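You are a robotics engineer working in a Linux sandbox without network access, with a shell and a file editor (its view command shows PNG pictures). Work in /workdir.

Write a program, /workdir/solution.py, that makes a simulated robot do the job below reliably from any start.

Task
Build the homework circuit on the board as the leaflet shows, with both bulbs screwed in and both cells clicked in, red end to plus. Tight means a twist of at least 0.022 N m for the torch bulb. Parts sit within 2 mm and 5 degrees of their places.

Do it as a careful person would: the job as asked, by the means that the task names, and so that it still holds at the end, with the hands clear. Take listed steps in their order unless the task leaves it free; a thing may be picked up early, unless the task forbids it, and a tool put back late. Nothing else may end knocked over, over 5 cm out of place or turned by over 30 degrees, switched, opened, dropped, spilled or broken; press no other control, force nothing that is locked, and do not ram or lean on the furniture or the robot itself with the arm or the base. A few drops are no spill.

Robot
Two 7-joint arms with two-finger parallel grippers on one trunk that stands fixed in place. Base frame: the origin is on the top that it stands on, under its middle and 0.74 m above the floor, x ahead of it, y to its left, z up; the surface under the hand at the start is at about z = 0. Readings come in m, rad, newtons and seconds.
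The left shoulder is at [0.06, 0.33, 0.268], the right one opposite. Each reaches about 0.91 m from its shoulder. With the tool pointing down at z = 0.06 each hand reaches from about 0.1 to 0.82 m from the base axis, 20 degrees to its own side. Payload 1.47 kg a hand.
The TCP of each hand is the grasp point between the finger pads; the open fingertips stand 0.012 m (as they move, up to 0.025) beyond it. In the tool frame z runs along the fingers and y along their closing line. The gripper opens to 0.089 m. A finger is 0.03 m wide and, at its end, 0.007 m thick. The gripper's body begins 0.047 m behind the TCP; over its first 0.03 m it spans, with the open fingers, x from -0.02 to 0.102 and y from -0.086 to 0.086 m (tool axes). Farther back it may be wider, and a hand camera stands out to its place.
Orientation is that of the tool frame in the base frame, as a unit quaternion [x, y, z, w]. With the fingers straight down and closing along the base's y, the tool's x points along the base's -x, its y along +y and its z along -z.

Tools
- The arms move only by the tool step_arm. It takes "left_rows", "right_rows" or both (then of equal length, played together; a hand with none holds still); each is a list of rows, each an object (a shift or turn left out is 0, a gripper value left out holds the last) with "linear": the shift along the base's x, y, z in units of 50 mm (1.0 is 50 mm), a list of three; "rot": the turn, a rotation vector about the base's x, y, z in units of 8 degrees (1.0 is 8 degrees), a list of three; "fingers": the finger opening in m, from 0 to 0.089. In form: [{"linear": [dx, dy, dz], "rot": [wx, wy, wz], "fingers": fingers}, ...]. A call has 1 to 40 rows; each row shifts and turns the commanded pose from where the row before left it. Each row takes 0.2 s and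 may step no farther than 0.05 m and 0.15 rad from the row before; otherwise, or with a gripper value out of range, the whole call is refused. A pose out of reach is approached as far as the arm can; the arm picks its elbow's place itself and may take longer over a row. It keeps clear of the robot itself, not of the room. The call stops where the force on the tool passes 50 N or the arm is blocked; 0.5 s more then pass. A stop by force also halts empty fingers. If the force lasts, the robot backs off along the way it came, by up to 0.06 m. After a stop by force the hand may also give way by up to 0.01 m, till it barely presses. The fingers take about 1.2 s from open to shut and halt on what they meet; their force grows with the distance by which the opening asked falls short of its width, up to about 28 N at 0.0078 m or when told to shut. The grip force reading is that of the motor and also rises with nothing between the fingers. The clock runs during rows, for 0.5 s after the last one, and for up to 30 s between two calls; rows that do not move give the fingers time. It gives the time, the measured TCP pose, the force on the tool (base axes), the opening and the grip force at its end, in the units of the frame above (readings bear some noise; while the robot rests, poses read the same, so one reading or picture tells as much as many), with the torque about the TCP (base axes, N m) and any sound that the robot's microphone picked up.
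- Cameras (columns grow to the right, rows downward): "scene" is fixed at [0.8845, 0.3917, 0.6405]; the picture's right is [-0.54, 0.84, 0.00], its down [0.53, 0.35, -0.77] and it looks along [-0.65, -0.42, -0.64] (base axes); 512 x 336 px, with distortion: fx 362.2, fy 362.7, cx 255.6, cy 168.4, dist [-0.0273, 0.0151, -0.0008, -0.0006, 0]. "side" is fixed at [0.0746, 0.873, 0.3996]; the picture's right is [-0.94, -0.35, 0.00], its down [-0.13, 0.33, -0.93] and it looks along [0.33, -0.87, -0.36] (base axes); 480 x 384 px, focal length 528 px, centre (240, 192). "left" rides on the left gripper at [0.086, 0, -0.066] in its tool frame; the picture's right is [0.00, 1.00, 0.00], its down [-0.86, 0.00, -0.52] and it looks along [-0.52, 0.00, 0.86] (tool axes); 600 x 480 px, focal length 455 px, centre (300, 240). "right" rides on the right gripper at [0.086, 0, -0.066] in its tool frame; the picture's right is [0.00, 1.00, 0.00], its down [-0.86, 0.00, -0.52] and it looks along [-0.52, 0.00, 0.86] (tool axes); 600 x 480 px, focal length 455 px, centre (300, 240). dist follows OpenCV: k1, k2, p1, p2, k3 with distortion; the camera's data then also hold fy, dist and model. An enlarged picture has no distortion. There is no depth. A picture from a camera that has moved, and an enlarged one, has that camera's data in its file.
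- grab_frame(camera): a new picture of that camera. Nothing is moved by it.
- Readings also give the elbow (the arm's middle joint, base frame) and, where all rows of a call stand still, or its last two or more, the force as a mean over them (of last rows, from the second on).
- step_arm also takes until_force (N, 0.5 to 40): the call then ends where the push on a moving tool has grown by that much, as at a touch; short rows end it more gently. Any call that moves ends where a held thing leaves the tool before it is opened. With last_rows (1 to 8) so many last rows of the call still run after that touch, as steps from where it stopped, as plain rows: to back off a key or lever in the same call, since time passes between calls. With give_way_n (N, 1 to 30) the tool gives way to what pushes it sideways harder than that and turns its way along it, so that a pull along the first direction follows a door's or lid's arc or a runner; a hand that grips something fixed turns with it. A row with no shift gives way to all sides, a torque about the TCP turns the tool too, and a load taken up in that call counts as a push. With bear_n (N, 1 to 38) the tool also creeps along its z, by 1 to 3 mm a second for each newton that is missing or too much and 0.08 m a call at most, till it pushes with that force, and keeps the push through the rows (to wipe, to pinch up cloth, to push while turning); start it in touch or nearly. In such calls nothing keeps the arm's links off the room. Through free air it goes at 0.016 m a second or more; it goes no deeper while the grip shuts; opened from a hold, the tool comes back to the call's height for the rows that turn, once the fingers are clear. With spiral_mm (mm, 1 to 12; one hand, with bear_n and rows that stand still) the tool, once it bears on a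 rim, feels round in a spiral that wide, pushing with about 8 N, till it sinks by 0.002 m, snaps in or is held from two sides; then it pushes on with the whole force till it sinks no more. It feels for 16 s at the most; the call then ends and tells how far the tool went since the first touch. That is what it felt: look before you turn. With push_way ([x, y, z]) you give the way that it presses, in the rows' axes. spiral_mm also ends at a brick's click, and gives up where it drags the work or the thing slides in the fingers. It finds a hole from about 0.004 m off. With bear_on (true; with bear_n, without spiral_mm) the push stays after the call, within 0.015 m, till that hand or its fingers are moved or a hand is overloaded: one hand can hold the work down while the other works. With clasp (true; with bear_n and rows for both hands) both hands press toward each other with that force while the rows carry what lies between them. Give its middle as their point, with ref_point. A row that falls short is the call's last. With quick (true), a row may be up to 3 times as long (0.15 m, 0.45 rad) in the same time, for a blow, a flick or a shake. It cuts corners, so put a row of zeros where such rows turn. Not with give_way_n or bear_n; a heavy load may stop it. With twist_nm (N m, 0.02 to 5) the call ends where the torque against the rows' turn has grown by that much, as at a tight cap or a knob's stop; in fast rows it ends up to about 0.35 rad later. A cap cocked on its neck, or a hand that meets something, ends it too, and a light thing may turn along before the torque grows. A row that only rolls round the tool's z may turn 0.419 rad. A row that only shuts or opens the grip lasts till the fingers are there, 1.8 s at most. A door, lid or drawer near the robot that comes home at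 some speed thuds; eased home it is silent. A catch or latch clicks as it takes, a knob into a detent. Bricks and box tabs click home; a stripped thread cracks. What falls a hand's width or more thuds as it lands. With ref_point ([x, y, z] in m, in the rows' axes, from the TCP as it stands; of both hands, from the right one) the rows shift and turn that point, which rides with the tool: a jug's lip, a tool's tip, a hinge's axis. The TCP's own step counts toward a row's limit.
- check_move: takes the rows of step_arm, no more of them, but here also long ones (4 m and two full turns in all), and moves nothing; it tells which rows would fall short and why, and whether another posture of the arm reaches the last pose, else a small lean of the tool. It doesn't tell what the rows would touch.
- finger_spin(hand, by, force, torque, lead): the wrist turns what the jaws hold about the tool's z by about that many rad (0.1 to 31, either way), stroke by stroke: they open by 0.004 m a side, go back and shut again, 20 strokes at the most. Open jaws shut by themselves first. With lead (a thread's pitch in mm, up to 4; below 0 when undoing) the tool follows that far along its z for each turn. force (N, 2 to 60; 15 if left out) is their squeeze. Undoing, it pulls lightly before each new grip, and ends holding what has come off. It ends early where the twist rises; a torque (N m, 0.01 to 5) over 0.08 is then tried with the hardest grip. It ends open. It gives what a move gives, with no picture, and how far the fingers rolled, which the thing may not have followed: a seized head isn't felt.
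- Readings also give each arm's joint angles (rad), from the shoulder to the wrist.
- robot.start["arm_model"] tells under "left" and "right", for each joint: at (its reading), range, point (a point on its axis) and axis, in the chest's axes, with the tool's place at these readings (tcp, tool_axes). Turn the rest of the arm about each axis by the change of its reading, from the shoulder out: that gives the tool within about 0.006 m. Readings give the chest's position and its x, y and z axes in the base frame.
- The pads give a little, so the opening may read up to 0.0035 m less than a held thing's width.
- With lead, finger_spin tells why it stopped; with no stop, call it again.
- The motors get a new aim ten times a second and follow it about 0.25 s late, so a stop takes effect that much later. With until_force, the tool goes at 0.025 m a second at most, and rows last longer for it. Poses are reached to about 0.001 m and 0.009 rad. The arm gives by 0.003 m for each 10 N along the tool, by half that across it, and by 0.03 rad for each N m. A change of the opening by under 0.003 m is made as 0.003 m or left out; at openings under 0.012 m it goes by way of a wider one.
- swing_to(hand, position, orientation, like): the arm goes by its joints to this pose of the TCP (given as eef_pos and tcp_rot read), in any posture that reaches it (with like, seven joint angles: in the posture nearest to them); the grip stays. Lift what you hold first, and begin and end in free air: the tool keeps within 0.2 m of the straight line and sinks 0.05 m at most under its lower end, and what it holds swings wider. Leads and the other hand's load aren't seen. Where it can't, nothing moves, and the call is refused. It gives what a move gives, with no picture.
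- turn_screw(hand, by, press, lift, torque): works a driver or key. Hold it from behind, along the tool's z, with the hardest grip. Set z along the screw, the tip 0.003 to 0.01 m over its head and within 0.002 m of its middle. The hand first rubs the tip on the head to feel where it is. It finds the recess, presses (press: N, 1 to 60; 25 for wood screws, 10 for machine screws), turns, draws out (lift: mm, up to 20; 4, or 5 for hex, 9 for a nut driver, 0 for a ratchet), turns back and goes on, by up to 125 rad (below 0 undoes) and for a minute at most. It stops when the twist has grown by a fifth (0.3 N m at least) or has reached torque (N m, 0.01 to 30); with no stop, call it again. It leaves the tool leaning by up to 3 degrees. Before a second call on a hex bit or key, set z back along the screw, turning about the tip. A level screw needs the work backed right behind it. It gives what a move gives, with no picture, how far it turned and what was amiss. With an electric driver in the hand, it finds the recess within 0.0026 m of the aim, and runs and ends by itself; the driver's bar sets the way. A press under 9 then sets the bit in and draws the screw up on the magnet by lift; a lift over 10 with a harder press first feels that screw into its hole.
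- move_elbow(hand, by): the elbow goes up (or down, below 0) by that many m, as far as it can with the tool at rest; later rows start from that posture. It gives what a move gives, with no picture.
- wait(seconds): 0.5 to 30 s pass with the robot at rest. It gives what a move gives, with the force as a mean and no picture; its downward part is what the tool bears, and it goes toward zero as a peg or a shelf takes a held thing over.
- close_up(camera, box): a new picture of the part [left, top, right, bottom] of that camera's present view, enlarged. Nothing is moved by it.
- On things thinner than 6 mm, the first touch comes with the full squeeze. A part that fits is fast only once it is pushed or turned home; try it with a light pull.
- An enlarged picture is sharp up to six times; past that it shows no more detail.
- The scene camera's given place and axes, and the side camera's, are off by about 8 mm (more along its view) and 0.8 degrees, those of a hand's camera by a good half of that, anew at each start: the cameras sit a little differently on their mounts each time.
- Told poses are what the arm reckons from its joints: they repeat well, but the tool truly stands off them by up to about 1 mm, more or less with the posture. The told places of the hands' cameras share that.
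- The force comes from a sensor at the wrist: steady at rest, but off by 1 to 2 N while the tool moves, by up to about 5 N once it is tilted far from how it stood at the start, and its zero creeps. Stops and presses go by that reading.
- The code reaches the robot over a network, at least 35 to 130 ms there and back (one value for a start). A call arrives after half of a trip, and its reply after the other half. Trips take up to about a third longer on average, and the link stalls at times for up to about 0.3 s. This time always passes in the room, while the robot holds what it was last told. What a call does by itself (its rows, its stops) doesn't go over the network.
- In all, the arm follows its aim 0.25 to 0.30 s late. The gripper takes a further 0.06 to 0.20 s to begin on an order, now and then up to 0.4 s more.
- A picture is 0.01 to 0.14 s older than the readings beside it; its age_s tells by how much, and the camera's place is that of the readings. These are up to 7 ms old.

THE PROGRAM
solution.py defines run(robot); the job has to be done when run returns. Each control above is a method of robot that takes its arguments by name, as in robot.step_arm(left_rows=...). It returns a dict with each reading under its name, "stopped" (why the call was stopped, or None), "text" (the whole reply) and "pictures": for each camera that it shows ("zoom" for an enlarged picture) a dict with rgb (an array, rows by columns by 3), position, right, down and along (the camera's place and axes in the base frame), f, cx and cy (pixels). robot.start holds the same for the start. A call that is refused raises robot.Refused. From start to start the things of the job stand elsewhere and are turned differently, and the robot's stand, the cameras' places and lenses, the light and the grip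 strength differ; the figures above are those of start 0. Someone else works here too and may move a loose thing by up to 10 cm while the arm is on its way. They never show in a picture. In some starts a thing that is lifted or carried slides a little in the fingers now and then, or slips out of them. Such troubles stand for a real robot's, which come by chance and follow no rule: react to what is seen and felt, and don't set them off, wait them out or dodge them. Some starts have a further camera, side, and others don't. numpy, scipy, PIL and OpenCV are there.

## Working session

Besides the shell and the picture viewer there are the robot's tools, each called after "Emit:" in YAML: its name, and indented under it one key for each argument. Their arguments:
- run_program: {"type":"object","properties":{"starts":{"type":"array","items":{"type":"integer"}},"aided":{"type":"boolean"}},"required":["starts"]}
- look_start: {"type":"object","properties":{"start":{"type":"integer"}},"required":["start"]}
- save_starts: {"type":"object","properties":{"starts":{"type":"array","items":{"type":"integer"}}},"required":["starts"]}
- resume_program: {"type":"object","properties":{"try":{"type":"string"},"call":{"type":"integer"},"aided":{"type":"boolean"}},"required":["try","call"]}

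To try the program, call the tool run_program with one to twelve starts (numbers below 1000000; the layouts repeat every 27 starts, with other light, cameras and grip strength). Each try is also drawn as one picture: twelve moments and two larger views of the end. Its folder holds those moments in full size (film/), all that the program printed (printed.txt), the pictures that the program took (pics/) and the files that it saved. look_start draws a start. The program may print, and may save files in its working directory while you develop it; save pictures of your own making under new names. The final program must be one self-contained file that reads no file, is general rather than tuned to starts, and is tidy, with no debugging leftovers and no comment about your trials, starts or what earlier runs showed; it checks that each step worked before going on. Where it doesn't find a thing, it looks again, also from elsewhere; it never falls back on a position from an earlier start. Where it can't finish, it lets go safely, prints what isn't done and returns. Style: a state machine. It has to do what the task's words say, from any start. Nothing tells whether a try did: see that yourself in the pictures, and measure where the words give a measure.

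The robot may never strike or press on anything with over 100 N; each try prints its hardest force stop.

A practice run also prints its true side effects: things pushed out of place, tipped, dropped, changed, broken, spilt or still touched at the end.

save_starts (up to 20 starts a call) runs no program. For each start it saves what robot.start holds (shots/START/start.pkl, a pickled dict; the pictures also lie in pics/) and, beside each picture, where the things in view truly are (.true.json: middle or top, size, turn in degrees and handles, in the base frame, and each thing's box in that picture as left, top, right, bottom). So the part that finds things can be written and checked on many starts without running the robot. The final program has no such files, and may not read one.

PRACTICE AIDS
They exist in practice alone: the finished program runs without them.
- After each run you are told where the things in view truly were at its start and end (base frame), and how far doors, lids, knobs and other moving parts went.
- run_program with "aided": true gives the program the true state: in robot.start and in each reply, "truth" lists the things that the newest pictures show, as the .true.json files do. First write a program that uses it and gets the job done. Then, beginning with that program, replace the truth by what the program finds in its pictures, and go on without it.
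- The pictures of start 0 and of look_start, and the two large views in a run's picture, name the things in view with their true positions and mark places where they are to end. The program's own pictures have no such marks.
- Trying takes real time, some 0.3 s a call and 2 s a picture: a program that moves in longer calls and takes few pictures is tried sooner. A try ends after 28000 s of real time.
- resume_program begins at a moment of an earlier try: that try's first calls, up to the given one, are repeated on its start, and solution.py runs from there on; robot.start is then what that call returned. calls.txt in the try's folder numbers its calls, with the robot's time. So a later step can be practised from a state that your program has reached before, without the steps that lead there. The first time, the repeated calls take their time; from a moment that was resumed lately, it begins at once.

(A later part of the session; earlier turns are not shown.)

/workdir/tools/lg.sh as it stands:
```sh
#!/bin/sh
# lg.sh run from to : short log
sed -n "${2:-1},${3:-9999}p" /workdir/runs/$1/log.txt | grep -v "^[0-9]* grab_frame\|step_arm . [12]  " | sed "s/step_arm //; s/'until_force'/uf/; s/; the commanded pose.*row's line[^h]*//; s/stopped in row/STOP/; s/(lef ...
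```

Emit:
run_program:
  starts: [43,44,45,46,47,48,49,50,51,52,53,54]
  aided: true

```text
start 43: the program ran to its end; ended at 610 s after 375 calls; force stops 0; side effects: none; picture: runs/025_start43/film.png
truly, at the start (base frame, m): blue link middle [0.234, 0.211, 0.008], turned -150.0 degrees; blue link middle [0.173, 0.079, 0.008], turned -103.0 degrees; blue link middle [0.316, 0.238, 0.008], turned -90.0 degrees; blue link middle [0.324, 0.352, 0.008], turned -143.0 degrees; blue link middle [0.101, 0.219, 0.008], turned 151.0 degrees; red switch block middle [0.114, -0.09, 0.014], turned 93.0 degrees; green resistor block middle [0.441, 0.237, 0.011], turned 15.0 degrees; yellow bulb holder middle [0.309, -0.181, 0.013], turned 37.0 degrees; yellow bulb holder middle [0.23, -0.31, 0.013], turned -21.0 degrees; torch bulb middle [0.453, -0.3, 0.007], turned -71.0 degrees; red-tipped cell middle [0.12, -0.224, 0.007], turned -129.0 degrees; torch bulb middle [0.307, -0.337, 0.007], turned 56.0 degrees; red-tipped cell middle [0.155, 0.009, 0.007], turned -122.0 degrees; wooden push knob middle [0.365, 0.425, 0.017], turned -90.0 degrees; white piston middle [0.34, 0.515, 0.066], turned -90.0 degrees; sausage filler leaflet middle [0.559, 0.67, 0.133], turned -90.0 degrees
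truly, at the end (base frame, m): blue link middle [0.234, 0.211, 0.008], turned -150.0 degrees; blue link middle [0.173, 0.079, 0.008], turned -103.0 degrees; blue link middle [0.316, 0.238, 0.008], turned -90.0 degrees; blue link middle [0.324, 0.352, 0.008], turned -143.0 degrees; blue link middle [0.101, 0.219, 0.008], turned 151.0 degrees; red switch block middle [0.165, -0.061, 0.009], turned -90.0 degrees; green resistor block middle [0.441, 0.237, 0.011], turned 15.0 degrees; yellow bulb holder middle [0.309, -0.181, 0.013], turned 37.0 degrees; yellow bulb holder middle [0.23, -0.31, 0.013], turned -21.0 degrees; torch bulb middle [0.453, -0.3, 0.007], turned -71.0 degrees; red-tipped cell middle [0.12, -0.224, 0.007], turned -129.0 degrees; torch bulb middle [0.307, -0.337, 0.007], turned 56.0 degrees; red-tipped cell middle [0.155, 0.009, 0.007], turned -122.0 degrees; steel barrel middle [0.245, 0.515, 0.045], turned -90.0 degrees; red crossbar middle [0.212, 0.87, 0.007], turned -90.0 degrees
align: the switch did not get above its place: stopped in row 4 (left hand): the held thing left the tool; the commanded pose is now the measured one
the fingers did not get hold of the switch
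not done: the switch at (0.070, -0.070) on the board
not done: the resistor at (-0.035, -0.035) on the board
not done: the holder at (0.000, 0.000) on the board
not done: the holder at (-0.070, 0.000) on the board
not done: the link at (0.035, 0.105) on the board
not done: the link at (0.000, 0.070) on the board
not done: the link at (-0.035, 0.035) on the board
not done: the link at (0.000, -0.070) on the board
not done: the link at (0.035, -0.105) on the board
not done: the cell at (0.070, 0.000) on the board
not done: the cell at (0.070, 0.070) on the board
not done: the bulb at (0.000, 0.000) on the board
not done: the bulb at (-0.070, 0.000) on the board
real 722 s, 375 calls, 63 pictures

start 44: the program ran to its end; ended at 1013 s after 646 calls; force stops 0; side effects: none; picture: runs/025_start44/film.png
truly, at the start (base frame, m): blue link middle [0.363, 0.318, 0.008], turned -62.0 degrees; blue link middle [0.223, 0.223, 0.008], turned -112.0 degrees; blue link middle [0.444, 0.079, 0.008], turned -95.0 degrees; blue link middle [0.16, 0.141, 0.008], turned 10.0 degrees; blue link middle [0.346, 0.246, 0.008], turned -107.0 degrees; red switch block middle [0.298, -0.345, 0.014], turned -50.0 degrees; green resistor block middle [0.09, 0.236, 0.011], turned 145.0 degrees; yellow bulb holder middle [0.154, -0.143, 0.013], turned -65.0 degrees; yellow bulb holder middle [0.155, -0.238, 0.013], turned -118.0 degrees; torch bulb middle [0.453, -0.12, 0.007], turned 58.0 degrees; red-tipped cell middle [0.187, -0.04, 0.007], turned 29.0 degrees; torch bulb middle [0.311, -0.17, 0.007], turned -37.0 degrees; red-tipped cell middle [0.269, -0.208, 0.007], turned 93.0 degrees; circuit leaflet middle [0.584, 0.071, 0.133], turned -88.0 degrees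; bulb and cell rack middle [0.395, -0.223, 0.007], turned -90.0 degrees; wooden push knob middle [0.365, 0.425, 0.017], turned -90.0 degrees
truly, at the end (base frame, m): blue link middle [0.359, 0.199, 0.008], turned 120.0 degrees; blue link middle [0.315, -0.05, 0.02], turned 90.0 degrees; blue link middle [0.35, 0.125, 0.02], turned -180.0 degrees; blue link middle [0.28, 0.055, 0.02], turned 0.0 degrees; blue link middle [0.315, 0.09, 0.02], turned 90.0 degrees; red switch block middle [0.385, -0.05, 0.026], turned 90.0 degrees; green resistor block middle [0.28, -0.015, 0.023], turned -180.0 degrees; yellow bulb holder middle [0.315, 0.02, 0.025], turned 90.0 degrees; yellow bulb holder middle [0.245, 0.02, 0.025], turned 90.0 degrees; torch bulb middle [0.453, -0.12, 0.007], turned 58.0 degrees; red-tipped cell middle [0.187, -0.04, 0.007], turned 29.0 degrees; torch bulb middle [0.311, -0.17, 0.007], turned -37.0 degrees; red-tipped cell middle [0.269, -0.208, 0.007], turned 93.0 degrees; steel barrel middle [0.245, 0.515, 0.045], turned -90.0 degrees; red crossbar middle [0.212, 0.87, 0.007], turned -90.0 degrees
grasp: the switch did not come up: stopped in row 7 (left hand): the held thing left the tool; the commanded pose is now the measured one
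approach: there is no room for the fingers at the holder
the holder is not where it was
approach: there is no room for the fingers at the link
carry: the left arm did not get to where it was sent: stopped (left hand): the held thing left the tool; the commanded pose is now the measured one
not done: the link at (0.035, -0.105) on the board
not done: the cell at (0.070, 0.000) on the board
not done: the cell at (0.070, 0.070) on the board
not done: the bulb at (0.000, 0.000) on the board
not done: the bulb at (-0.070, 0.000) on the board
real 1192 s, 646 calls, 115 pictures

start 45: the program ran to its end; ended at 1031 s after 564 calls; force stops 0; side effects: none; picture: runs/025_start45/film.png
truly, at the start (base frame, m): blue link middle [0.266, 0.182, 0.008], turned 31.0 degrees; blue link middle [0.431, 0.014, 0.008], turned 80.0 degrees; blue link middle [0.363, 0.193, 0.008], turned -65.0 degrees; blue link middle [0.196, 0.171, 0.008], turned 45.0 degrees; blue link middle [0.048, 0.155, 0.008], turned -68.0 degrees; red switch block middle [0.256, -0.262, 0.014], turned -141.0 degrees; green resistor block middle [0.125, 0.137, 0.011], turned -79.0 degrees; yellow bulb holder middle [0.152, -0.136, 0.013], turned -140.0 degrees; yellow bulb holder middle [0.062, -0.134, 0.013], turned -126.0 degrees; torch bulb middle [0.18, -0.43, 0.007], turned -172.0 degrees; red-tipped cell middle [0.245, -0.345, 0.007], turned 57.0 degrees; torch bulb middle [0.156, -0.204, 0.007], turned -152.0 degrees; red-tipped cell middle [0.572, -0.396, 0.007], turned 45.0 degrees; circuit leaflet middle [0.594, -0.065, 0.133], turned -83.0 degrees; bulb and cell rack middle [0.395, -0.323, 0.007], turned -90.0 degrees; wooden push knob middle [0.365, 0.325, 0.017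], turned -90.0 degrees
truly, at the end (base frame, m): blue link middle [0.315, -0.01, 0.02], turned -90.0 degrees; blue link middle [0.35, -0.185, 0.02], turned 0.0 degrees; blue link middle [0.35, 0.025, 0.02], turned 0.0 degrees; blue link middle [0.28, -0.045, 0.02], turned 180.0 degrees; blue link middle [0.315, -0.151, 0.02], turned 90.0 degrees; red switch block middle [0.385, -0.15, 0.026], turned 91.0 degrees; green resistor block middle [0.28, -0.115, 0.023], turned 0.0 degrees; yellow bulb holder middle [0.315, -0.08, 0.025], turned -89.0 degrees; yellow bulb holder middle [0.245, -0.08, 0.025], turned -90.0 degrees; torch bulb middle [0.245, -0.08, 0.043], turned -93.0 degrees; red-tipped cell middle [0.385, -0.01, 0.023], turned -90.0 degrees; torch bulb middle [0.315, -0.08, 0.043], turned -11.0 degrees; red-tipped cell middle [0.385, -0.08, 0.023], turned -90.0 degrees; red crossbar middle [0.212, 0.77, 0.007], turned -90.0 degrees; pillar block middle [0.325, 0.722, 0.013], turned 0.0 degrees
approach: there is no room for the fingers at the switch
approach: there is no clear way for the arm
approach: there is no clear way for the arm
approach: there is no room for the fingers at the link
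real 1227 s, 563 calls, 107 pictures

start 46: the program ran to its end; ended at 1343 s after 985 calls; force stops 0; side effects: none; picture: runs/025_start46/film.png
truly, at the start (base frame, m): blue link middle [0.149, 0.018, 0.008], turned 7.0 degrees; blue link middle [0.149, 0.241, 0.008], turned 114.0 degrees; blue link middle [0.331, 0.103, 0.008], turned 121.0 degrees; blue link middle [0.134, 0.138, 0.008], turned -65.0 degrees; blue link middle [0.169, -0.073, 0.008], turned 65.0 degrees; red switch block middle [0.174, -0.148, 0.014], turned -70.0 degrees; green resistor block middle [0.418, 0.237, 0.011], turned -19.0 degrees; yellow bulb holder middle [0.293, -0.28, 0.013], turned 152.0 degrees; yellow bulb holder middle [0.27, -0.463, 0.013], turned 22.0 degrees; torch bulb middle [0.174, -0.228, 0.007], turned -110.0 degrees; red-tipped cell middle [0.106, -0.127, 0.007], turned -47.0 degrees; torch bulb middle [0.429, -0.174, 0.007], turned -119.0 degrees; red-tipped cell middle [0.218, -0.352, 0.007], turned 116.0 degrees; circuit leaflet middle [0.608, -0.067, 0.133], turned -88.0 degrees; bulb and cell rack middle [0.395, -0.323, 0.007], turned -90.0 degrees; wooden push knob middle [0.365, 0.325, 0.017], turned -90.0 degrees
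truly, at the end (base frame, m): blue link middle [0.149, 0.018, 0.008], turned 7.0 degrees; blue link middle [0.149, 0.241, 0.008], turned 114.0 degrees; blue link middle [0.331, 0.103, 0.008], turned 121.0 degrees; blue link middle [0.134, 0.138, 0.008], turned -65.0 degrees; blue link middle [0.169, -0.073, 0.008], turned 65.0 degrees; red switch block middle [0.385, -0.151, 0.026], turned 90.0 degrees; green resistor block middle [0.403, 0.137, 0.025], turned 108.0 degrees; yellow bulb holder middle [0.245, -0.08, 0.025], turned 89.0 degrees; yellow bulb holder middle [0.315, -0.081, 0.025], turned 90.0 degrees; torch bulb middle [0.174, -0.228, 0.007], turned -110.0 degrees; red-tipped cell middle [0.106, -0.127, 0.007], turned -47.0 degrees; torch bulb middle [0.429, -0.174, 0.007], turned -119.0 degrees; red-tipped cell middle [0.218, -0.352, 0.007], turned 116.0 degrees; red crossbar middle [0.212, 0.77, 0.007], turned -90.0 degrees; pillar block middle [0.325, 0.722, 0.013], turned 0.0 degrees; white filling horn middle [0.311, 0.807, 0.013], turned -90.0 degrees
carry: the right arm did not get to where it was sent: stopped (right hand): the held thing left the tool; the commanded pose is now the measured one
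not found: resistor
the fingers did not get hold of the holder
not found: resistor
there is no way yet to fill the resistor at (-0.035, -0.035) on the board
not found: resistor
there is no way yet to fill the resistor at (-0.035, -0.035) on the board
not found: resistor
there is no way yet to fill the resistor at (-0.035, -0.035) on the board
not found: resistor
not done: the resistor at (-0.035, -0.035) on the board
not done: the link at (0.035, 0.105) on the board
not done: the link at (0.000, 0.070) on the board
not done: the link at (-0.035, 0.035) on the board
not done: the link at (0.000, -0.070) on the board
not done: the link at (0.035, -0.105) on the board
not done: the cell at (0.070, 0.000) on the board
not done: the cell at (0.070, 0.070) on the board
not done: the bulb at (0.000, 0.000) on the board
not done: the bulb at (-0.070, 0.000) on the board
real 1463 s, 985 calls, 309 pictures

start 47: the program ran to its end; ended at 563 s after 364 calls; force stops 0; side effects: none; picture: runs/025_start47/film.png
truly, at the start (base frame, m): blue link middle [0.334, 0.212, 0.008], turned -95.0 degrees; blue link middle [0.26, 0.23, 0.008], turned 63.0 degrees; blue link middle [0.161, 0.085, 0.008], turned 120.0 degrees; blue link middle [0.124, 0.22, 0.008], turned -129.0 degrees; blue link middle [0.313, 0.319, 0.008], turned -30.0 degrees; red switch block middle [0.212, -0.167, 0.014], turned -10.0 degrees; green resistor block middle [0.453, 0.266, 0.011], turned 132.0 degrees; yellow bulb holder middle [0.295, -0.242, 0.013], turned -16.0 degrees; yellow bulb holder middle [0.159, -0.281, 0.013], turned -25.0 degrees; torch bulb middle [0.179, -0.02, 0.007], turned 138.0 degrees; red-tipped cell middle [0.302, -0.146, 0.007], turned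 18.0 degrees; torch bulb middle [0.443, -0.311, 0.007], turned -157.0 degrees; red-tipped cell middle [0.272, -0.302, 0.007], turned 68.0 degrees; wooden push knob middle [0.365, 0.425, 0.017], turned -90.0 degrees; circuit leaflet middle [0.605, 0.1, 0.133], turned -92.0 degrees; rubber buffer middle [0.3, 0.425, 0.007], turned -90.0 degrees
truly, at the end (base frame, m): blue link middle [0.334, 0.212, 0.008], turned -95.0 degrees; blue link middle [0.26, 0.23, 0.008], turned 63.0 degrees; blue link middle [0.161, 0.085, 0.008], turned 120.0 degrees; blue link middle [0.124, 0.22, 0.008], turned -129.0 degrees; blue link middle [0.313, 0.319, 0.008], turned -30.0 degrees; red switch block middle [0.385, -0.05, 0.026], turned -90.0 degrees; green resistor block middle [0.463, 0.079, 0.009], turned 60.0 degrees; yellow bulb holder middle [0.295, -0.242, 0.013], turned -16.0 degrees; yellow bulb holder middle [0.159, -0.281, 0.013], turned -25.0 degrees; torch bulb middle [0.179, -0.02, 0.007], turned 138.0 degrees; red-tipped cell middle [0.302, -0.146, 0.007], turned 18.0 degrees; torch bulb middle [0.443, -0.311, 0.007], turned -157.0 degrees; red-tipped cell middle [0.272, -0.302, 0.007], turned 68.0 degrees; steel barrel middle [0.245, 0.515, 0.045], turned -90.0 degrees; red crossbar middle [0.212, 0.87, 0.007], turned -90.0 degrees
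carry: the left arm did not get to where it was sent: stopped (left hand): the held thing left the tool; the commanded pose is now the measured one
not done: the resistor at (-0.035, -0.035) on the board
not done: the holder at (0.000, 0.000) on the board
not done: the holder at (-0.070, 0.000) on the board
not done: the link at (0.035, 0.105) on the board
not done: the link at (0.000, 0.070) on the board
not done: the link at (-0.035, 0.035) on the board
not done: the link at (0.000, -0.070) on the board
not done: the link at (0.035, -0.105) on the board
not done: the cell at (0.070, 0.000) on the board
not done: the cell at (0.070, 0.070) on the board
not done: the bulb at (0.000, 0.000) on the board
not done: the bulb at (-0.070, 0.000) on the board
real 662 s, 364 calls, 65 pictures

start 48: the program ran to its end; ended at 705 s after 445 calls; force stops 0; side effects: none; picture: runs/025_start48/film.png
truly, at the start (base frame, m): blue link middle [0.396, 0.606, 0.008], turned -44.0 degrees; blue link middle [0.145, 0.546, 0.008], turned 79.0 degrees; blue link middle [0.144, 0.677, 0.008], turned 172.0 degrees; blue link middle [0.201, 0.602, 0.008], turned 47.0 degrees; blue link middle [0.146, 0.428, 0.008], turned -150.0 degrees; red switch block middle [0.251, 0.148, 0.014], turned 89.0 degrees; green resistor block middle [0.262, 0.67, 0.011], turned -23.0 degrees; yellow bulb holder middle [0.218, 0.014, 0.013], turned 155.0 degrees; yellow bulb holder middle [0.311, 0.103, 0.013], turned 45.0 degrees; torch bulb middle [0.434, 0.365, 0.007], turned -76.0 degrees; red-tipped cell middle [0.376, 0.105, 0.007], turned 162.0 degrees; torch bulb middle [0.118, 0.162, 0.007], turned 103.0 degrees; red-tipped cell middle [0.174, 0.274, 0.007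], turned -115.0 degrees; white plug middle [0.559, 0.01, 0.005], turned 0.0 degrees; orange seal ring middle [0.228, 0.82, 0.004], turned -90.0 degrees; green plug middle [0.627, 0.004, 0.005], turned 0.0 degrees
truly, at the end (base frame, m): blue link middle [0.396, 0.606, 0.008], turned -44.0 degrees; blue link middle [0.145, 0.546, 0.008], turned 79.0 degrees; blue link middle [0.144, 0.677, 0.008], turned 172.0 degrees; blue link middle [0.201, 0.602, 0.008], turned 47.0 degrees; blue link middle [0.146, 0.428, 0.008], turned -150.0 degrees; red switch block middle [0.251, 0.148, 0.014], turned 89.0 degrees; green resistor block middle [0.262, 0.67, 0.011], turned -23.0 degrees; yellow bulb holder middle [0.218, 0.014, 0.013], turned 155.0 degrees; yellow bulb holder middle [0.311, 0.103, 0.013], turned 45.0 degrees; torch bulb middle [0.434, 0.365, 0.007], turned -76.0 degrees; red-tipped cell middle [0.376, 0.105, 0.007], turned 162.0 degrees; torch bulb middle [0.118, 0.162, 0.007], turned 103.0 degrees; red-tipped cell middle [0.174, 0.274, 0.007], turned -115.0 degrees; orange seal ring middle [0.228, 0.82, 0.004], turned -90.0 degrees; steel barrel middle [0.245, 0.915, 0.045], turned -90.0 degrees; rubber buffer middle [0.3, 0.825, 0.007], turned -90.0 degrees
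the switch is not where it was
the switch is not where it was
the switch is not where it was
the switch is not where it was
the switch is not where it was
the switch is not where it was
the switch is not where it was
the switch is not where it was
the switch is not where it was
the switch is not where it was
the switch is not where it was
the switch is not where it was
the switch is not where it was
the switch is not where it was
not done: the switch at (0.070, -0.070) on the board
not done: the resistor at (-0.035, -0.035) on the board
not done: the holder at (0.000, 0.000) on the board
not done: the holder at (-0.070, 0.000) on the board
not done: the link at (0.035, 0.105) on the board
not done: the link at (0.000, 0.070) on the board
not done: the link at (-0.035, 0.035) on the board
not done: the link at (0.000, -0.070) on the board
not done: the link at (0.035, -0.105) on the board
not done: the cell at (0.070, 0.000) on the board
not done: the cell at (0.070, 0.070) on the board
not done: the bulb at (0.000, 0.000) on the board
not done: the bulb at (-0.070, 0.000) on the board
real 727 s, 445 calls, 85 pictures

start 49: the program ran to its end; ended at 1063 s after 603 calls; force stops 0; side effects: none; picture: runs/025_start49/film.png
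truly, at the start (base frame, m): blue link middle [0.154, 0.007, 0.008], turned -116.0 degrees; blue link middle [0.168, 0.097, 0.008], turned -28.0 degrees; blue link middle [0.33, 0.338, 0.008], turned -127.0 degrees; blue link middle [0.468, 0.249, 0.008], turned 163.0 degrees; blue link middle [0.288, 0.236, 0.008], turned 99.0 degrees; red switch block middle [0.233, -0.343, 0.014], turned 152.0 degrees; green resistor block middle [0.109, 0.177, 0.011], turned -82.0 degrees; yellow bulb holder middle [0.081, -0.042, 0.013], turned -147.0 degrees; yellow bulb holder middle [0.292, -0.335, 0.013], turned 69.0 degrees; torch bulb middle [0.485, -0.268, 0.007], turned 139.0 degrees; red-tipped cell middle [0.265, -0.169, 0.007], turned 102.0 degrees; torch bulb middle [0.12, -0.2, 0.007], turned -50.0 degrees; red-tipped cell middle [0.473, 0.048, 0.007], turned -70.0 degrees; circuit leaflet middle [0.613, 0.014, 0.133], turned -88.0 degrees; bulb and cell rack middle [0.395, -0.223, 0.007], turned -90.0 degrees; wooden push knob middle [0.365, 0.425, 0.017], turned -90.0 degrees
truly, at the end (base frame, m): blue link middle [0.28, 0.055, 0.02], turned 180.0 degrees; blue link middle [0.315, 0.09, 0.02], turned -90.0 degrees; blue link middle [0.35, -0.085, 0.02], turned 180.0 degrees; blue link middle [0.315, -0.05, 0.02], turned 90.0 degrees; blue link middle [0.35, 0.125, 0.02], turned -180.0 degrees; red switch block middle [0.385, -0.05, 0.026], turned -90.0 degrees; green resistor block middle [0.28, -0.015, 0.023], turned 0.0 degrees; yellow bulb holder middle [0.245, 0.02, 0.025], turned 90.0 degrees; yellow bulb holder middle [0.315, 0.019, 0.025], turned -91.0 degrees; torch bulb middle [0.315, 0.019, 0.043], turned 10.0 degrees; red-tipped cell middle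 [0.385, 0.02, 0.023], turned -90.0 degrees; torch bulb middle [0.245, 0.02, 0.043], turned -162.0 degrees; red-tipped cell middle [0.385, 0.09, 0.023], turned -90.0 degrees; steel barrel middle [0.245, 0.515, 0.045], turned -90.0 degrees; red crossbar middle [0.212, 0.87, 0.007], turned -90.0 degrees
the fingers did not get hold of the switch
real 1288 s, 603 calls, 115 pictures

start 50: the program ran to its end; ended at 936 s after 542 calls; force stops 0; side effects: none; picture: runs/025_start50/film.png
truly, at the start (base frame, m): blue link middle [0.13, -0.039, 0.008], turned -20.0 degrees; blue link middle [0.562, 0.223, 0.008], turned -123.0 degrees; blue link middle [0.236, 0.137, 0.008], turned -179.0 degrees; blue link middle [0.264, 0.247, 0.008], turned -14.0 degrees; blue link middle [0.493, 0.185, 0.008], turned -36.0 degrees; red switch block middle [0.299, -0.278, 0.014], turned 119.0 degrees; green resistor block middle [0.165, 0.185, 0.011], turned -127.0 degrees; yellow bulb holder middle [0.113, -0.116, 0.013], turned -17.0 degrees; yellow bulb holder middle [0.162, -0.229, 0.013], turned -64.0 degrees; torch bulb middle [0.433, -0.146, 0.007], turned -36.0 degrees; red-tipped cell middle [0.309, -0.408, 0.007], turned 89.0 degrees; torch bulb middle [0.239, -0.392, 0.007], turned 6.0 degrees; red-tipped cell middle [0.437, -0.254, 0.009], turned 116.0 degrees; wooden push knob middle [0.365, 0.325, 0.017], turned -90.0 degrees; rubber buffer middle [0.3, 0.325, 0.007], turned -90.0 degrees; white piston middle [0.34, 0.415, 0.066], turned -90.0 degrees
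truly, at the end (base frame, m): blue link middle [0.35, -0.185, 0.02], turned 0.0 degrees; blue link middle [0.28, -0.045, 0.02], turned 0.0 degrees; blue link middle [0.315, -0.15, 0.02], turned -90.0 degrees; blue link middle [0.315, -0.01, 0.02], turned -90.0 degrees; blue link middle [0.35, 0.025, 0.02], turned 180.0 degrees; red switch block middle [0.385, -0.15, 0.026], turned -90.0 degrees; green resistor block middle [0.28, -0.115, 0.023], turned 180.0 degrees; yellow bulb holder middle [0.315, -0.08, 0.025], turned -89.0 degrees; yellow bulb holder middle [0.245, -0.08, 0.025], turned 89.0 degrees; torch bulb middle [0.245, -0.08, 0.043], turned 90.0 degrees; red-tipped cell middle [0.385, -0.01, 0.023], turned -90.0 degrees; torch bulb middle [0.315, -0.08, 0.043], turned 5.0 degrees; red-tipped cell middle [0.385, -0.08, 0.023], turned -90.0 degrees; red crossbar middle [0.212, 0.77, 0.007], turned -90.0 degrees; pillar block middle [0.325, 0.722, 0.013], turned 0.0 degrees; white filling horn middle [0.311, 0.807, 0.013], turned -90.0 degrees
real 1155 s, 542 calls, 104 pictures

start 51: the program ran to its end; ended at 952 s after 624 calls; force stops 0; side effects: none; picture: runs/025_start51/film.png
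truly, at the start (base frame, m): blue link middle [0.37, 0.249, 0.008], turned -39.0 degrees; blue link middle [0.417, 0.34, 0.008], turned 18.0 degrees; blue link middle [0.191, 0.256, 0.008], turned -76.0 degrees; blue link middle [0.142, 0.046, 0.008], turned 83.0 degrees; blue link middle [0.396, 0.183, 0.008], turned -54.0 degrees; red switch block middle [0.116, -0.227, 0.014], turned -120.0 degrees; green resistor block middle [0.143, 0.188, 0.011], turned -176.0 degrees; yellow bulb holder middle [0.261, -0.372, 0.013], turned 72.0 degrees; yellow bulb holder middle [0.301, -0.218, 0.013], turned 135.0 degrees; torch bulb middle [0.433, -0.099, 0.007], turned 163.0 degrees; red-tipped cell middle [0.133, -0.077, 0.007], turned 125.0 degrees; torch bulb middle [0.519, -0.195, 0.007], turned 15.0 degrees; red-tipped cell middle [0.212, -0.248, 0.007], turned -167.0 degrees; circuit leaflet middle [0.559, 0.104, 0.133], turned -89.0 degrees; wooden push knob middle [0.365, 0.425, 0.017], turned -90.0 degrees; rubber buffer middle [0.3, 0.425, 0.007], turned -90.0 degrees
truly, at the end (base frame, m): blue link middle [0.37, 0.249, 0.008], turned -39.0 degrees; blue link middle [0.417, 0.34, 0.008], turned 18.0 degrees; blue link middle [0.191, 0.256, 0.008], turned -76.0 degrees; blue link middle [0.142, 0.046, 0.008], turned 83.0 degrees; blue link middle [0.396, 0.183, 0.008], turned -54.0 degrees; red switch block middle [0.385, -0.05, 0.026], turned 90.0 degrees; green resistor block middle [0.143, 0.188, 0.011], turned -176.0 degrees; yellow bulb holder middle [0.261, -0.372, 0.013], turned 72.0 degrees; yellow bulb holder middle [0.301, -0.218, 0.013], turned 135.0 degrees; torch bulb middle [0.433, -0.099, 0.007], turned 163.0 degrees; red-tipped cell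 middle [0.133, -0.077, 0.007], turned 125.0 degrees; torch bulb middle [0.519, -0.195, 0.007], turned 15.0 degrees; red-tipped cell middle [0.212, -0.248, 0.007], turned -167.0 degrees; steel barrel middle [0.245, 0.515, 0.045], turned -90.0 degrees; red crossbar middle [0.212, 0.87, 0.007], turned -90.0 degrees; pillar block middle [0.325, 0.822, 0.013], turned 0.0 degrees
the switch is not where it was
the resistor is not where it was
the resistor is not where it was
the resistor is not where it was
the resistor is not where it was
the resistor is not where it was
the resistor is not where it was
the resistor is not where it was
the resistor is not where it was
the resistor is not where it was
the resistor is not where it was
the resistor is not where it was
the resistor is not where it was
the resistor is not where it was
the resistor is not where it was
not done: the resistor at (-0.035, -0.035) on the board
not done: the holder at (0.000, 0.000) on the board
not done: the holder at (-0.070, 0.000) on the board
not done: the link at (0.035, 0.105) on the board
not done: the link at (0.000, 0.070) on the board
not done: the link at (-0.035, 0.035) on the board
not done: the link at (0.000, -0.070) on the board
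not done: the link at (0.035, -0.105) on the board
not done: the cell at (0.070, 0.000) on the board
not done: the cell at (0.070, 0.070) on the board
not done: the bulb at (0.000, 0.000) on the board
not done: the bulb at (-0.070, 0.000) on the board
real 982 s, 624 calls, 125 pictures

start 52: the program ran to its end; ended at 1131 s after 639 calls; force stops 0; side effects: none; picture: runs/025_start52/film.png
truly, at the start (base frame, m): blue link middle [0.268, 0.116, 0.008], turned -153.0 degrees; blue link middle [0.051, 0.166, 0.008], turned 75.0 degrees; blue link middle [0.223, 0.19, 0.008], turned 169.0 degrees; blue link middle [0.166, 0.075, 0.008], turned 157.0 degrees; blue link middle [0.132, -0.013, 0.008], turned 46.0 degrees; red switch block middle [0.158, -0.246, 0.014], turned -23.0 degrees; green resistor block middle [0.455, 0.164, 0.011], turned 104.0 degrees; yellow bulb holder middle [0.147, -0.44, 0.013], turned 4.0 degrees; yellow bulb holder middle [0.233, -0.361, 0.013], turned 168.0 degrees; torch bulb middle [0.304, -0.425, 0.007], turned -129.0 degrees; red-tipped cell middle [0.351, -0.24, 0.007], turned -62.0 degrees; torch bulb middle [0.439, -0.115, 0.007], turned -80.0 degrees; red-tipped cell middle [0.186, -0.317, 0.007], turned 160.0 degrees; circuit leaflet middle [0.589, -0.105, 0.133], turned -92.0 degrees; bulb and cell rack middle [0.395, -0.323, 0.007], turned -90.0 degrees; white plug middle [0.559, -0.49, 0.005], turned 0.0 degrees
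truly, at the end (base frame, m): blue link middle [0.315, -0.011, 0.02], turned -90.0 degrees; blue link middle [0.315, -0.15, 0.02], turned 90.0 degrees; blue link middle [0.35, 0.025, 0.02], turned 0.0 degrees; blue link middle [0.28, -0.045, 0.02], turned 0.0 degrees; blue link middle [0.35, -0.185, 0.02], turned 0.0 degrees; red switch block middle [0.385, -0.15, 0.026], turned 90.0 degrees; green resistor block middle [0.28, -0.115, 0.023], turned 0.0 degrees; yellow bulb holder middle [0.245, -0.08, 0.025], turned 91.0 degrees; yellow bulb holder middle [0.315, -0.08, 0.025], turned -89.0 degrees; torch bulb middle [0.245, -0.08, 0.043], turned 77.0 degrees; red-tipped cell middle [0.385, -0.08, 0.023], turned -90.0 degrees; torch bulb middle [0.315, -0.08, 0.043], turned -36.0 degrees; red-tipped cell middle [0.385, -0.01, 0.023], turned -90.0 degrees
the fingers did not get hold of the link
real 1344 s, 639 calls, 116 pictures

start 53: the program ran to its end; ended at 943 s after 528 calls; force stops 0; side effects: none; picture: runs/025_start53/film.png
truly, at the start (base frame, m): blue link middle [0.129, 0.13, 0.008], turned 22.0 degrees; blue link middle [0.419, 0.263, 0.008], turned -75.0 degrees; blue link middle [0.237, 0.295, 0.008], turned -14.0 degrees; blue link middle [0.293, 0.232, 0.008], turned -41.0 degrees; blue link middle [0.348, 0.239, 0.008], turned 75.0 degrees; red switch block middle [0.08, -0.197, 0.014], turned 90.0 degrees; green resistor block middle [0.397, 0.366, 0.011], turned 143.0 degrees; yellow bulb holder middle [0.286, -0.216, 0.013], turned -46.0 degrees; yellow bulb holder middle [0.308, -0.143, 0.013], turned -114.0 degrees; torch bulb middle [0.115, -0.051, 0.007], turned 142.0 degrees; red-tipped cell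 middle [0.122, -0.004, 0.007], turned -139.0 degrees; torch bulb middle [0.246, -0.158, 0.007], turned 50.0 degrees; red-tipped cell middle [0.523, -0.255, 0.007], turned -115.0 degrees; wooden push knob middle [0.365, 0.425, 0.017], turned -90.0 degrees; circuit leaflet middle [0.593, 0.052, 0.133], turned -99.0 degrees; rubber buffer middle [0.3, 0.425, 0.007], turned -90.0 degrees
truly, at the end (base frame, m): blue link middle [0.28, 0.055, 0.02], turned -180.0 degrees; blue link middle [0.315, 0.09, 0.02], turned -90.0 degrees; blue link middle [0.35, -0.085, 0.02], turned 0.0 degrees; blue link middle [0.35, 0.125, 0.02], turned 0.0 degrees; blue link middle [0.315, -0.05, 0.02], turned -90.0 degrees; red switch block middle [0.385, -0.051, 0.026], turned -90.0 degrees; green resistor block middle [0.28, -0.015, 0.023], turned 0.0 degrees; yellow bulb holder middle [0.245, 0.02, 0.025], turned -90.0 degrees; yellow bulb holder middle [0.315, 0.02, 0.025], turned -90.0 degrees; torch bulb middle [0.245, 0.02, 0.043], turned -114.0 degrees; red-tipped cell middle [0.385, 0.02, 0.023], turned -90.0 degrees; torch bulb middle [0.315, 0.02, 0.043], turned 48.0 degrees; red-tipped cell middle [0.385, 0.09, 0.023], turned -90.0 degrees; steel barrel middle [0.245, 0.515, 0.045], turned -90.0 degrees; red crossbar middle [0.212, 0.87, 0.007], turned -90.0 degrees
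real 1087 s, 528 calls, 103 pictures

start 54: the program ran to its end; ended at 1106 s after 617 calls; force stops 0; side effects: none; picture: runs/025_start54/film.png
truly, at the start (base frame, m): blue link middle [0.18, 0.007, 0.008], turned -61.0 degrees; blue link middle [0.042, 0.211, 0.008], turned 93.0 degrees; blue link middle [0.201, 0.198, 0.008], turned 33.0 degrees; blue link middle [0.301, 0.331, 0.008], turned -48.0 degrees; blue link middle [0.118, 0.219, 0.008], turned -60.0 degrees; red switch block middle [0.221, -0.195, 0.014], turned 41.0 degrees; green resistor block middle [0.441, 0.348, 0.011], turned -178.0 degrees; yellow bulb holder middle [0.183, -0.261, 0.013], turned 175.0 degrees; yellow bulb holder middle [0.444, -0.121, 0.013], turned 27.0 degrees; torch bulb middle [0.475, -0.297, 0.007], turned -112.0 degrees; red-tipped cell middle [0.122, -0.102, 0.007], turned 180.0 degrees; torch bulb middle [0.477, -0.137, 0.008], turned -158.0 degrees; red-tipped cell middle [0.191, -0.07, 0.007], turned -132.0 degrees; circuit leaflet middle [0.603, 0.044, 0.133], turned -90.0 degrees; bulb and cell rack middle [0.389, -0.247, 0.007], turned -82.0 degrees; wooden push knob middle [0.365, 0.425, 0.017], turned -90.0 degrees
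truly, at the end (base frame, m): blue link middle [0.315, 0.09, 0.02], turned -90.0 degrees; blue link middle [0.35, -0.085, 0.02], turned 0.0 degrees; blue link middle [0.28, 0.055, 0.02], turned -1.0 degrees; blue link middle [0.35, 0.125, 0.02], turned 0.0 degrees; blue link middle [0.315, -0.05, 0.02], turned -90.0 degrees; red switch block middle [0.385, -0.05, 0.026], turned -91.0 degrees; green resistor block middle [0.28, -0.015, 0.023], turned 0.0 degrees; yellow bulb holder middle [0.245, 0.02, 0.025], turned 89.0 degrees; yellow bulb holder middle [0.315, 0.02, 0.025], turned 91.0 degrees; torch bulb middle [0.245, 0.02, 0.043], turned -115.0 degrees; red-tipped cell middle [0.385, 0.02, 0.023], turned -90.0 degrees; torch bulb middle [0.315, 0.02, 0.043], turned 133.0 degrees; red-tipped cell middle [0.385, 0.09, 0.023], turned -90.0 degrees; steel barrel middle [0.245, 0.515, 0.045], turned -90.0 degrees
the switch is not where it was
carry: there is no clear way for the arm
carry: there is no clear way for the arm
the bulb is not where it was
real 1334 s, 617 calls, 113 pictures
```

```bash
cd /workdir
for s in 43 44 47; do echo "--- $s"; n=$(wc -l < runs/025_start$s/log.txt); W=170 tools/lg.sh 025_start$s $((n-62)) $n | grep -v "not done" | tail -42; done
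```

```text
--- 43
335 l 13 {uf: 4.0} [0.1606, -0.0608, 0.0389] F [-0.4, 0.4, -0.6] gap 0.0499 27.8 
336 l 16 {uf: 4.0} [0.1605, -0.0608, 0.0282] F [-0.3, 0.4, 0.1] gap 0.0499 27.8 STOP 15 forcehe tool got
339 l 7  [0.1603, -0.0602, 0.0838] F [-0.3, 0.5, -0.5] gap 0.0559 0.1 
== choose t=665
== approach t=667 switch left G(90, 0, 0.0, room=0.0028) TABLE cost 1.0 [ 0.16  -0.06   0.009] -> [ 0.16  -0.06   0.009]
   part switch hits 109/121 sure 0.90 moved [0.1 0.  1.2] [ 0.  -0.1 -0. ] err [-4.8  0.7  5.5] yaw 89.9/-90.0
== grasp t=671
345 l 15 {uf: 4.0} [0.1613, -0.0603, 0.0286] F [-0.4, 0.6, -0.3] gap 0.0559 0.0 
349 l 7  [0.1608, -0.0597, 0.0835] F [-0.3, 0.5, -0.8] gap 0.0499 28.1 
== carry t=679
350 swing l [ 0.16  -0.06   0.083] self [0.05, 0.202] dq 0.11
== lay_down t=680
351 l 13 {uf: 4.0} [0.1599, -0.0602, 0.038] F [-0.3, 0.6, -0.5] gap 0.0499 27.5 
352 l 16 {uf: 4.0} [0.16, -0.0607, 0.0285] F [-0.6, 0.5, 0.1] gap 0.0499 28.1 STOP 14 forcehe tool got
355 l 7  [0.1599, -0.0604, 0.0838] F [-0.4, 0.5, -0.5] gap 0.0559 0.1 
== choose t=690
== approach t=691 switch left G(90, 0, 0.0, room=0.0028) TABLE cost 1.0 [ 0.16  -0.06   0.009] -> [ 0.16  -0.06   0.009]
358 swing l [ 0.16  -0.06   0.083] self [0.05, 0.202] dq 0.12
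   part switch hits 113/121 sure 0.93 moved [-0.1  0.  -0.3] [ 0.  -0.3  0. ] err [-5.3  0.6  5.5] yaw 89.7/-90.0
== grasp t=695
361 l 15 {uf: 4.0} [0.1603, -0.0604, 0.0284] F [-0.4, 0.6, -0.3] gap 0.0559 0.0 
365 l 7  [0.1601, -0.0602, 0.0836] F [-0.6, 0.4, -0.8] gap 0.0499 28.0 
== carry t=704
== lay_down t=704
367 l 13 {uf: 4.0} [0.1595, -0.06, 0.0387] F [-0.5, 0.4, -0.6] gap 0.0499 28.1 
368 l 16 {uf: 4.0} [0.1598, -0.061, 0.0285] F [-0.4, 0.7, -0.2] gap 0.0499 28.3 STOP 15 forcehe tool got
371 l 7  [0.1598, -0.06, 0.0832] F [-0.4, 0.6, -0.6] gap 0.0559 0.1 
== choose t=715
== finish t=715
>> real 722 s, 375 calls, 63 pictures
--- 44
== grasp t=1111
599 r 15 {uf: 4.0} [0.3608, 0.1992, 0.0281] F [-0.1, 0.1, -1.8] gap 0.056 0.1 
603 r 7  [0.3608, 0.1993, 0.0834] F [-0.3, 0.0, -1.9] gap 0.05 26.1 
== carry t=1120
== lay_down t=1121
605 r 13 {uf: 4.0} [0.3596, 0.1991, 0.0381] F [-0.1, 0.3, -1.9] gap 0.05 25.7 
606 r 16 {uf: 4.0} [0.3603, 0.1996, 0.0283] F [0.2, 0.4, -1.4] gap 0.05 25.9 STOP 15 forcehe tool got
609 r 7  [0.3596, 0.1992, 0.0835] F [0.1, -0.1, -2.0] gap 0.056 0.1 
== choose t=1133
== approach t=1134 link right G(270, 0, 0.0, room=0.0028) TABLE cost 0.8 [0.36  0.199 0.009] -> [0.36  0.199 0.009]
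   part link hits 59/59 sure 1.00 moved [ 0.7 -0.  -0.4] [ 0. -0.  0.] err [1.7 0.  1. ] yaw -60.0/120.0
== grasp t=1138
615 r 15 {uf: 4.0} [0.3606, 0.1992, 0.0285] F [0.0, -0.1, -1.7] gap 0.056 0.0 
619 r 7  [0.361, 0.1989, 0.0837] F [-0.2, 0.2, -2.1] gap 0.05 25.7 
== carry t=1147
== lay_down t=1148
621 r 13 {uf: 4.0} [0.3604, 0.1992, 0.0381] F [-0.2, -0.1, -1.9] gap 0.05 26.2 
622 r 16 {uf: 4.0} [0.3604, 0.2, 0.0287] F [-0.1, 0.1, -1.4] gap 0.05 25.6 STOP 16 forcehe tool got
625 r 7  [0.3603, 0.1998, 0.0837] F [0.0, 0.1, -1.9] gap 0.056 0.1 
== choose t=1159
== approach t=1160 link right G(270, 0, 0.0, room=0.0028) TABLE cost 0.8 [0.36  0.199 0.009] -> [0.36  0.199 0.009]
   part link hits 59/59 sure 1.00 moved [ 0.1 -0.  -0.5] [ 0.  -0.1  0. ] err [1.5 0.6 1. ] yaw -60.1/120.0
== grasp t=1164
631 r 15 {uf: 4.0} [0.3607, 0.1999, 0.0281] F [-0.6, -0.1, -1.9] gap 0.056 0.1 
635 r 7  [0.3604, 0.1996, 0.0833] F [0.0, 0.1, -2.3] gap 0.05 25.8 
== carry t=1173
== lay_down t=1174
637 r 13 {uf: 4.0} [0.3597, 0.1991, 0.0383] F [0.0, 0.1, -2.1] gap 0.05 25.9 
638 r 16 {uf: 4.0} [0.3604, 0.2001, 0.0285] F [-0.5, -0.2, -1.4] gap 0.05 26.4 STOP 16 forcehe tool got
641 r 7  [0.3598, 0.2001, 0.0838] F [-0.3, -0.1, -1.8] gap 0.056 0.0 
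== choose t=1185
== finish t=1185
643 swing r [ 0.497 -0.009  0.329] self [0.183, 0.282] dq 0.12
>> real 1192 s, 646 calls, 115 pictures
--- 47
321 r 7  [0.4607, 0.0812, 0.084] F [-0.1, 0.3, 0.2] gap 0.05 22.8 
== carry t=596
== lay_down t=597
323 r 13 {uf: 4.0} [0.4599, 0.0804, 0.0382] F [0.1, 0.4, 0.7] gap 0.05 22.6 
324 r 16 {uf: 4.0} [0.4605, 0.0811, 0.0282] F [-0.1, 0.4, 1.2] gap 0.05 23.0 STOP 16 forcehe tool got
327 r 7  [0.4607, 0.081, 0.0833] F [-0.4, 0.6, 0.4] gap 0.056 0.1 
== choose t=607
== approach t=609 resistor right G(90, 0, 0.0, room=0.0028) TABLE cost 0.8 [0.46  0.08  0.009] -> [0.46  0.08  0.009]
   part resistor hits 67/69 sure 0.97 moved [-1.5  0.1 -0. ] [ 0.  -0.4 -0. ] err [-2.3  1.5  3.2] yaw -119.6/60.0
== grasp t=612
333 r 15 {uf: 4.0} [0.4606, 0.0818, 0.0283] F [0.1, 0.3, 0.7] gap 0.056 0.0 
337 r 7  [0.4604, 0.0818, 0.0833] F [0.1, 0.2, 0.2] gap 0.05 23.4 
== carry t=620
== lay_down t=621
339 r 13 {uf: 4.0} [0.4598, 0.0806, 0.0383] F [0.4, 0.7, 0.4] gap 0.05 22.8 
340 r 16 {uf: 4.0} [0.4604, 0.0808, 0.0282] F [0.3, 0.5, 1.0] gap 0.05 22.7 STOP 15 forcehe tool got
343 r 7  [0.4602, 0.0802, 0.0839] F [0.0, 0.3, 0.3] gap 0.056 0.1 
== choose t=631
== approach t=633 resistor right G(90, 0, 0.0, room=0.0028) TABLE cost 0.8 [0.46  0.08  0.009] -> [0.46  0.08  0.009]
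   part resistor hits 67/69 sure 0.97 moved [-0.9  0.1  0.4] [ 0.  -0.3 -0. ] err [-2.2  1.8  3.2] yaw -119.7/60.0
== grasp t=636
349 r 15 {uf: 4.0} [0.4608, 0.0807, 0.0287] F [0.2, 0.5, 0.4] gap 0.056 0.0 
353 r 7  [0.4606, 0.081, 0.0838] F [0.2, 0.2, 0.0] gap 0.05 22.7 
== carry t=644
== lay_down t=645
355 r 12 {uf: 4.0} [0.4599, 0.0805, 0.0388] F [0.1, 0.0, 0.3] gap 0.05 22.8 
356 r 16 {uf: 4.0} [0.4606, 0.0807, 0.0286] F [0.0, 0.5, 1.0] gap 0.05 22.8 STOP 15 forcehe tool got
359 r 7  [0.4596, 0.0805, 0.0837] F [0.4, 0.4, 0.4] gap 0.056 0.0 
== choose t=655
== finish t=655
>> real 662 s, 364 calls, 65 pictures
```

```bash
cd /workdir && for s in 43 44 47; do echo "--- $s"; grep -n "== approach\|>>" runs/025_start$s/log.txt | grep -v "not done" | sed 's/Grip(yaw=/G(/; s/lean=//; s/offset=//; s/, shallow=False//' | cut -c1-170 | uniq -s 25 | head -24; done
```

```text
--- 43
57:== approach t=212 switch left G(180, 0, 0.0, room=0.0045) slot cost 0.4 [ 0.113 -0.09   0.008] -> [ 0.385 -0.051  0.02 ]
77:>> align: the switch did not get above its place: stopped in row 4 (left hand): the held thing left the tool; the commanded pose is now the measured one
91:== approach t=290 switch left G(90, 0, -0.007, shallow=True, room=0.0028) TABLE cost 1.4 [ 0.349 -0.039  0.02 ] -> [ 0.16  -0.06   0.009]
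100:>> the fingers did not get hold of the switch
116:== approach t=354 switch left G(90, 0, 0.0, room=0.0028) TABLE cost 1.0 [ 0.322 -0.054  0.019] -> [ 0.16  -0.06   0.009]
137:== approach t=410 switch left G(270, 0, 0.0, room=0.0028) TABLE cost 1.0 [ 0.16  -0.06   0.009] -> [ 0.16  -0.06   0.009]
183:== approach t=485 switch left G(90, 0, 0.0, room=0.0028) TABLE cost 1.0 [ 0.16  -0.06   0.009] -> [ 0.16  -0.06   0.009]
368:>> real 722 s, 375 calls, 63 pictures
--- 44
57:== approach t=198 switch left G(0, 0, -0.006, room=0.0045) slot cost 1.2 [ 0.299 -0.346  0.008] -> [ 0.386 -0.05   0.02 ]
70:>> grasp: the switch did not come up: stopped in row 7 (left hand): the held thing left the tool; the commanded pose is now the measured one
82:== approach t=259 switch right G(0, 0, 0.0, room=0.0045) slot cost 2.1 [ 0.298 -0.352  0.008] -> [ 0.386 -0.05   0.02 ]
117:== approach t=316 resistor right G(180, -30, -0.006, room=0.0045) slot cost 3.7 [0.089 0.235 0.008] -> [ 0.281 -0.016  0.02 ]
152:== approach t=358 holder left G(180, 0, 0.006, room=0.0045) slot cost 0.8 [ 0.155 -0.143  0.008] -> [0.315 0.019 0.02 ]
159:>> approach: there is no room for the fingers at the holder
162:== approach t=380 holder left G(180, 15, 0.0, room=0.0045) slot cost 1.5 [ 0.154 -0.144  0.008] -> [0.315 0.019 0.02 ]
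167:>> the holder is not where it was
180:== approach t=415 holder left G(0, -30, 0.0, room=0.0045) slot cost 1.7 [ 0.205 -0.225  0.008] -> [0.315 0.019 0.02 ]
217:== approach t=479 holder left G(180, -30, -0.006, room=0.0045) slot cost 2.6 [ 0.157 -0.239  0.008] -> [0.245 0.019 0.02 ]
253:== approach t=552 link right G(0, 0, 0.0, room=0.0045) slot cost 0.4 [0.161 0.14  0.008] -> [0.35  0.124 0.02 ]
260:>> approach: there is no room for the fingers at the link
263:== approach t=572 link left G(0, 0, 0.0, room=0.0045) slot cost 0.6 [0.445 0.078 0.008] -> [0.35  0.124 0.02 ]
300:== approach t=623 link right G(0, 0, 0.0, room=0.0045) slot cost 0.7 [0.346 0.245 0.008] -> [0.315 0.089 0.02 ]
335:== approach t=674 link right G(0, 0, 0.006, room=0.0045) slot cost 0.8 [0.161 0.141 0.008] -> [0.28  0.054 0.02 ]
370:== approach t=709 link left G(0, 0, 0.0, room=0.0045) slot cost 0.8 [0.364 0.317 0.008] -> [ 0.316 -0.051  0.02 ]
386:>> carry: the left arm did not get to where it was sent: stopped (left hand): the held thing left the tool; the commanded pose is now the measured one
399:== approach t=747 link right G(180, 15, 0.0, room=0.0045) slot cost 1.8 [0.223 0.223 0.008] -> [ 0.316 -0.051  0.02 ]
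435:== approach t=791 link right G(270, 0, -0.007, room=0.0028) TABLE cost 1.2 [0.385 0.189 0.009] -> [0.36  0.199 0.009]
455:== approach t=824 link right G(270, 0, 0.0, room=0.0028) TABLE cost 0.8 [0.36  0.199 0.009] -> [0.36  0.199 0.009]
595:== approach t=1021 link right G(270, 0, 0.0, room=0.0028) TABLE cost 0.8 [0.36  0.199 0.009] -> [0.36  0.199 0.009]
722:>> real 1192 s, 646 calls, 115 pictures
--- 47
57:== approach t=193 switch left G(0, 0, 0.0, room=0.0045) slot cost 0.4 [ 0.213 -0.166  0.008] -> [ 0.386 -0.05   0.02 ]
93:== approach t=262 resistor left G(0, 0, 0.0, room=0.0045) slot cost 0.5 [0.454 0.267 0.008] -> [ 0.281 -0.015  0.02 ]
109:>> carry: the left arm did not get to where it was sent: stopped (left hand): the held thing left the tool; the commanded pose is now the measured one
122:== approach t=301 resistor right G(270, 24, -0.011, room=0.0028) TABLE cost 1.8 [0.45  0.22  0.009] -> [0.46  0.08  0.009]
142:== approach t=351 resistor right G(90, 0, 0.0, room=0.0028) TABLE cost 0.8 [0.46  0.08  0.009] -> [0.46  0.08  0.009]
375:>> real 662 s, 364 calls, 65 pictures
```

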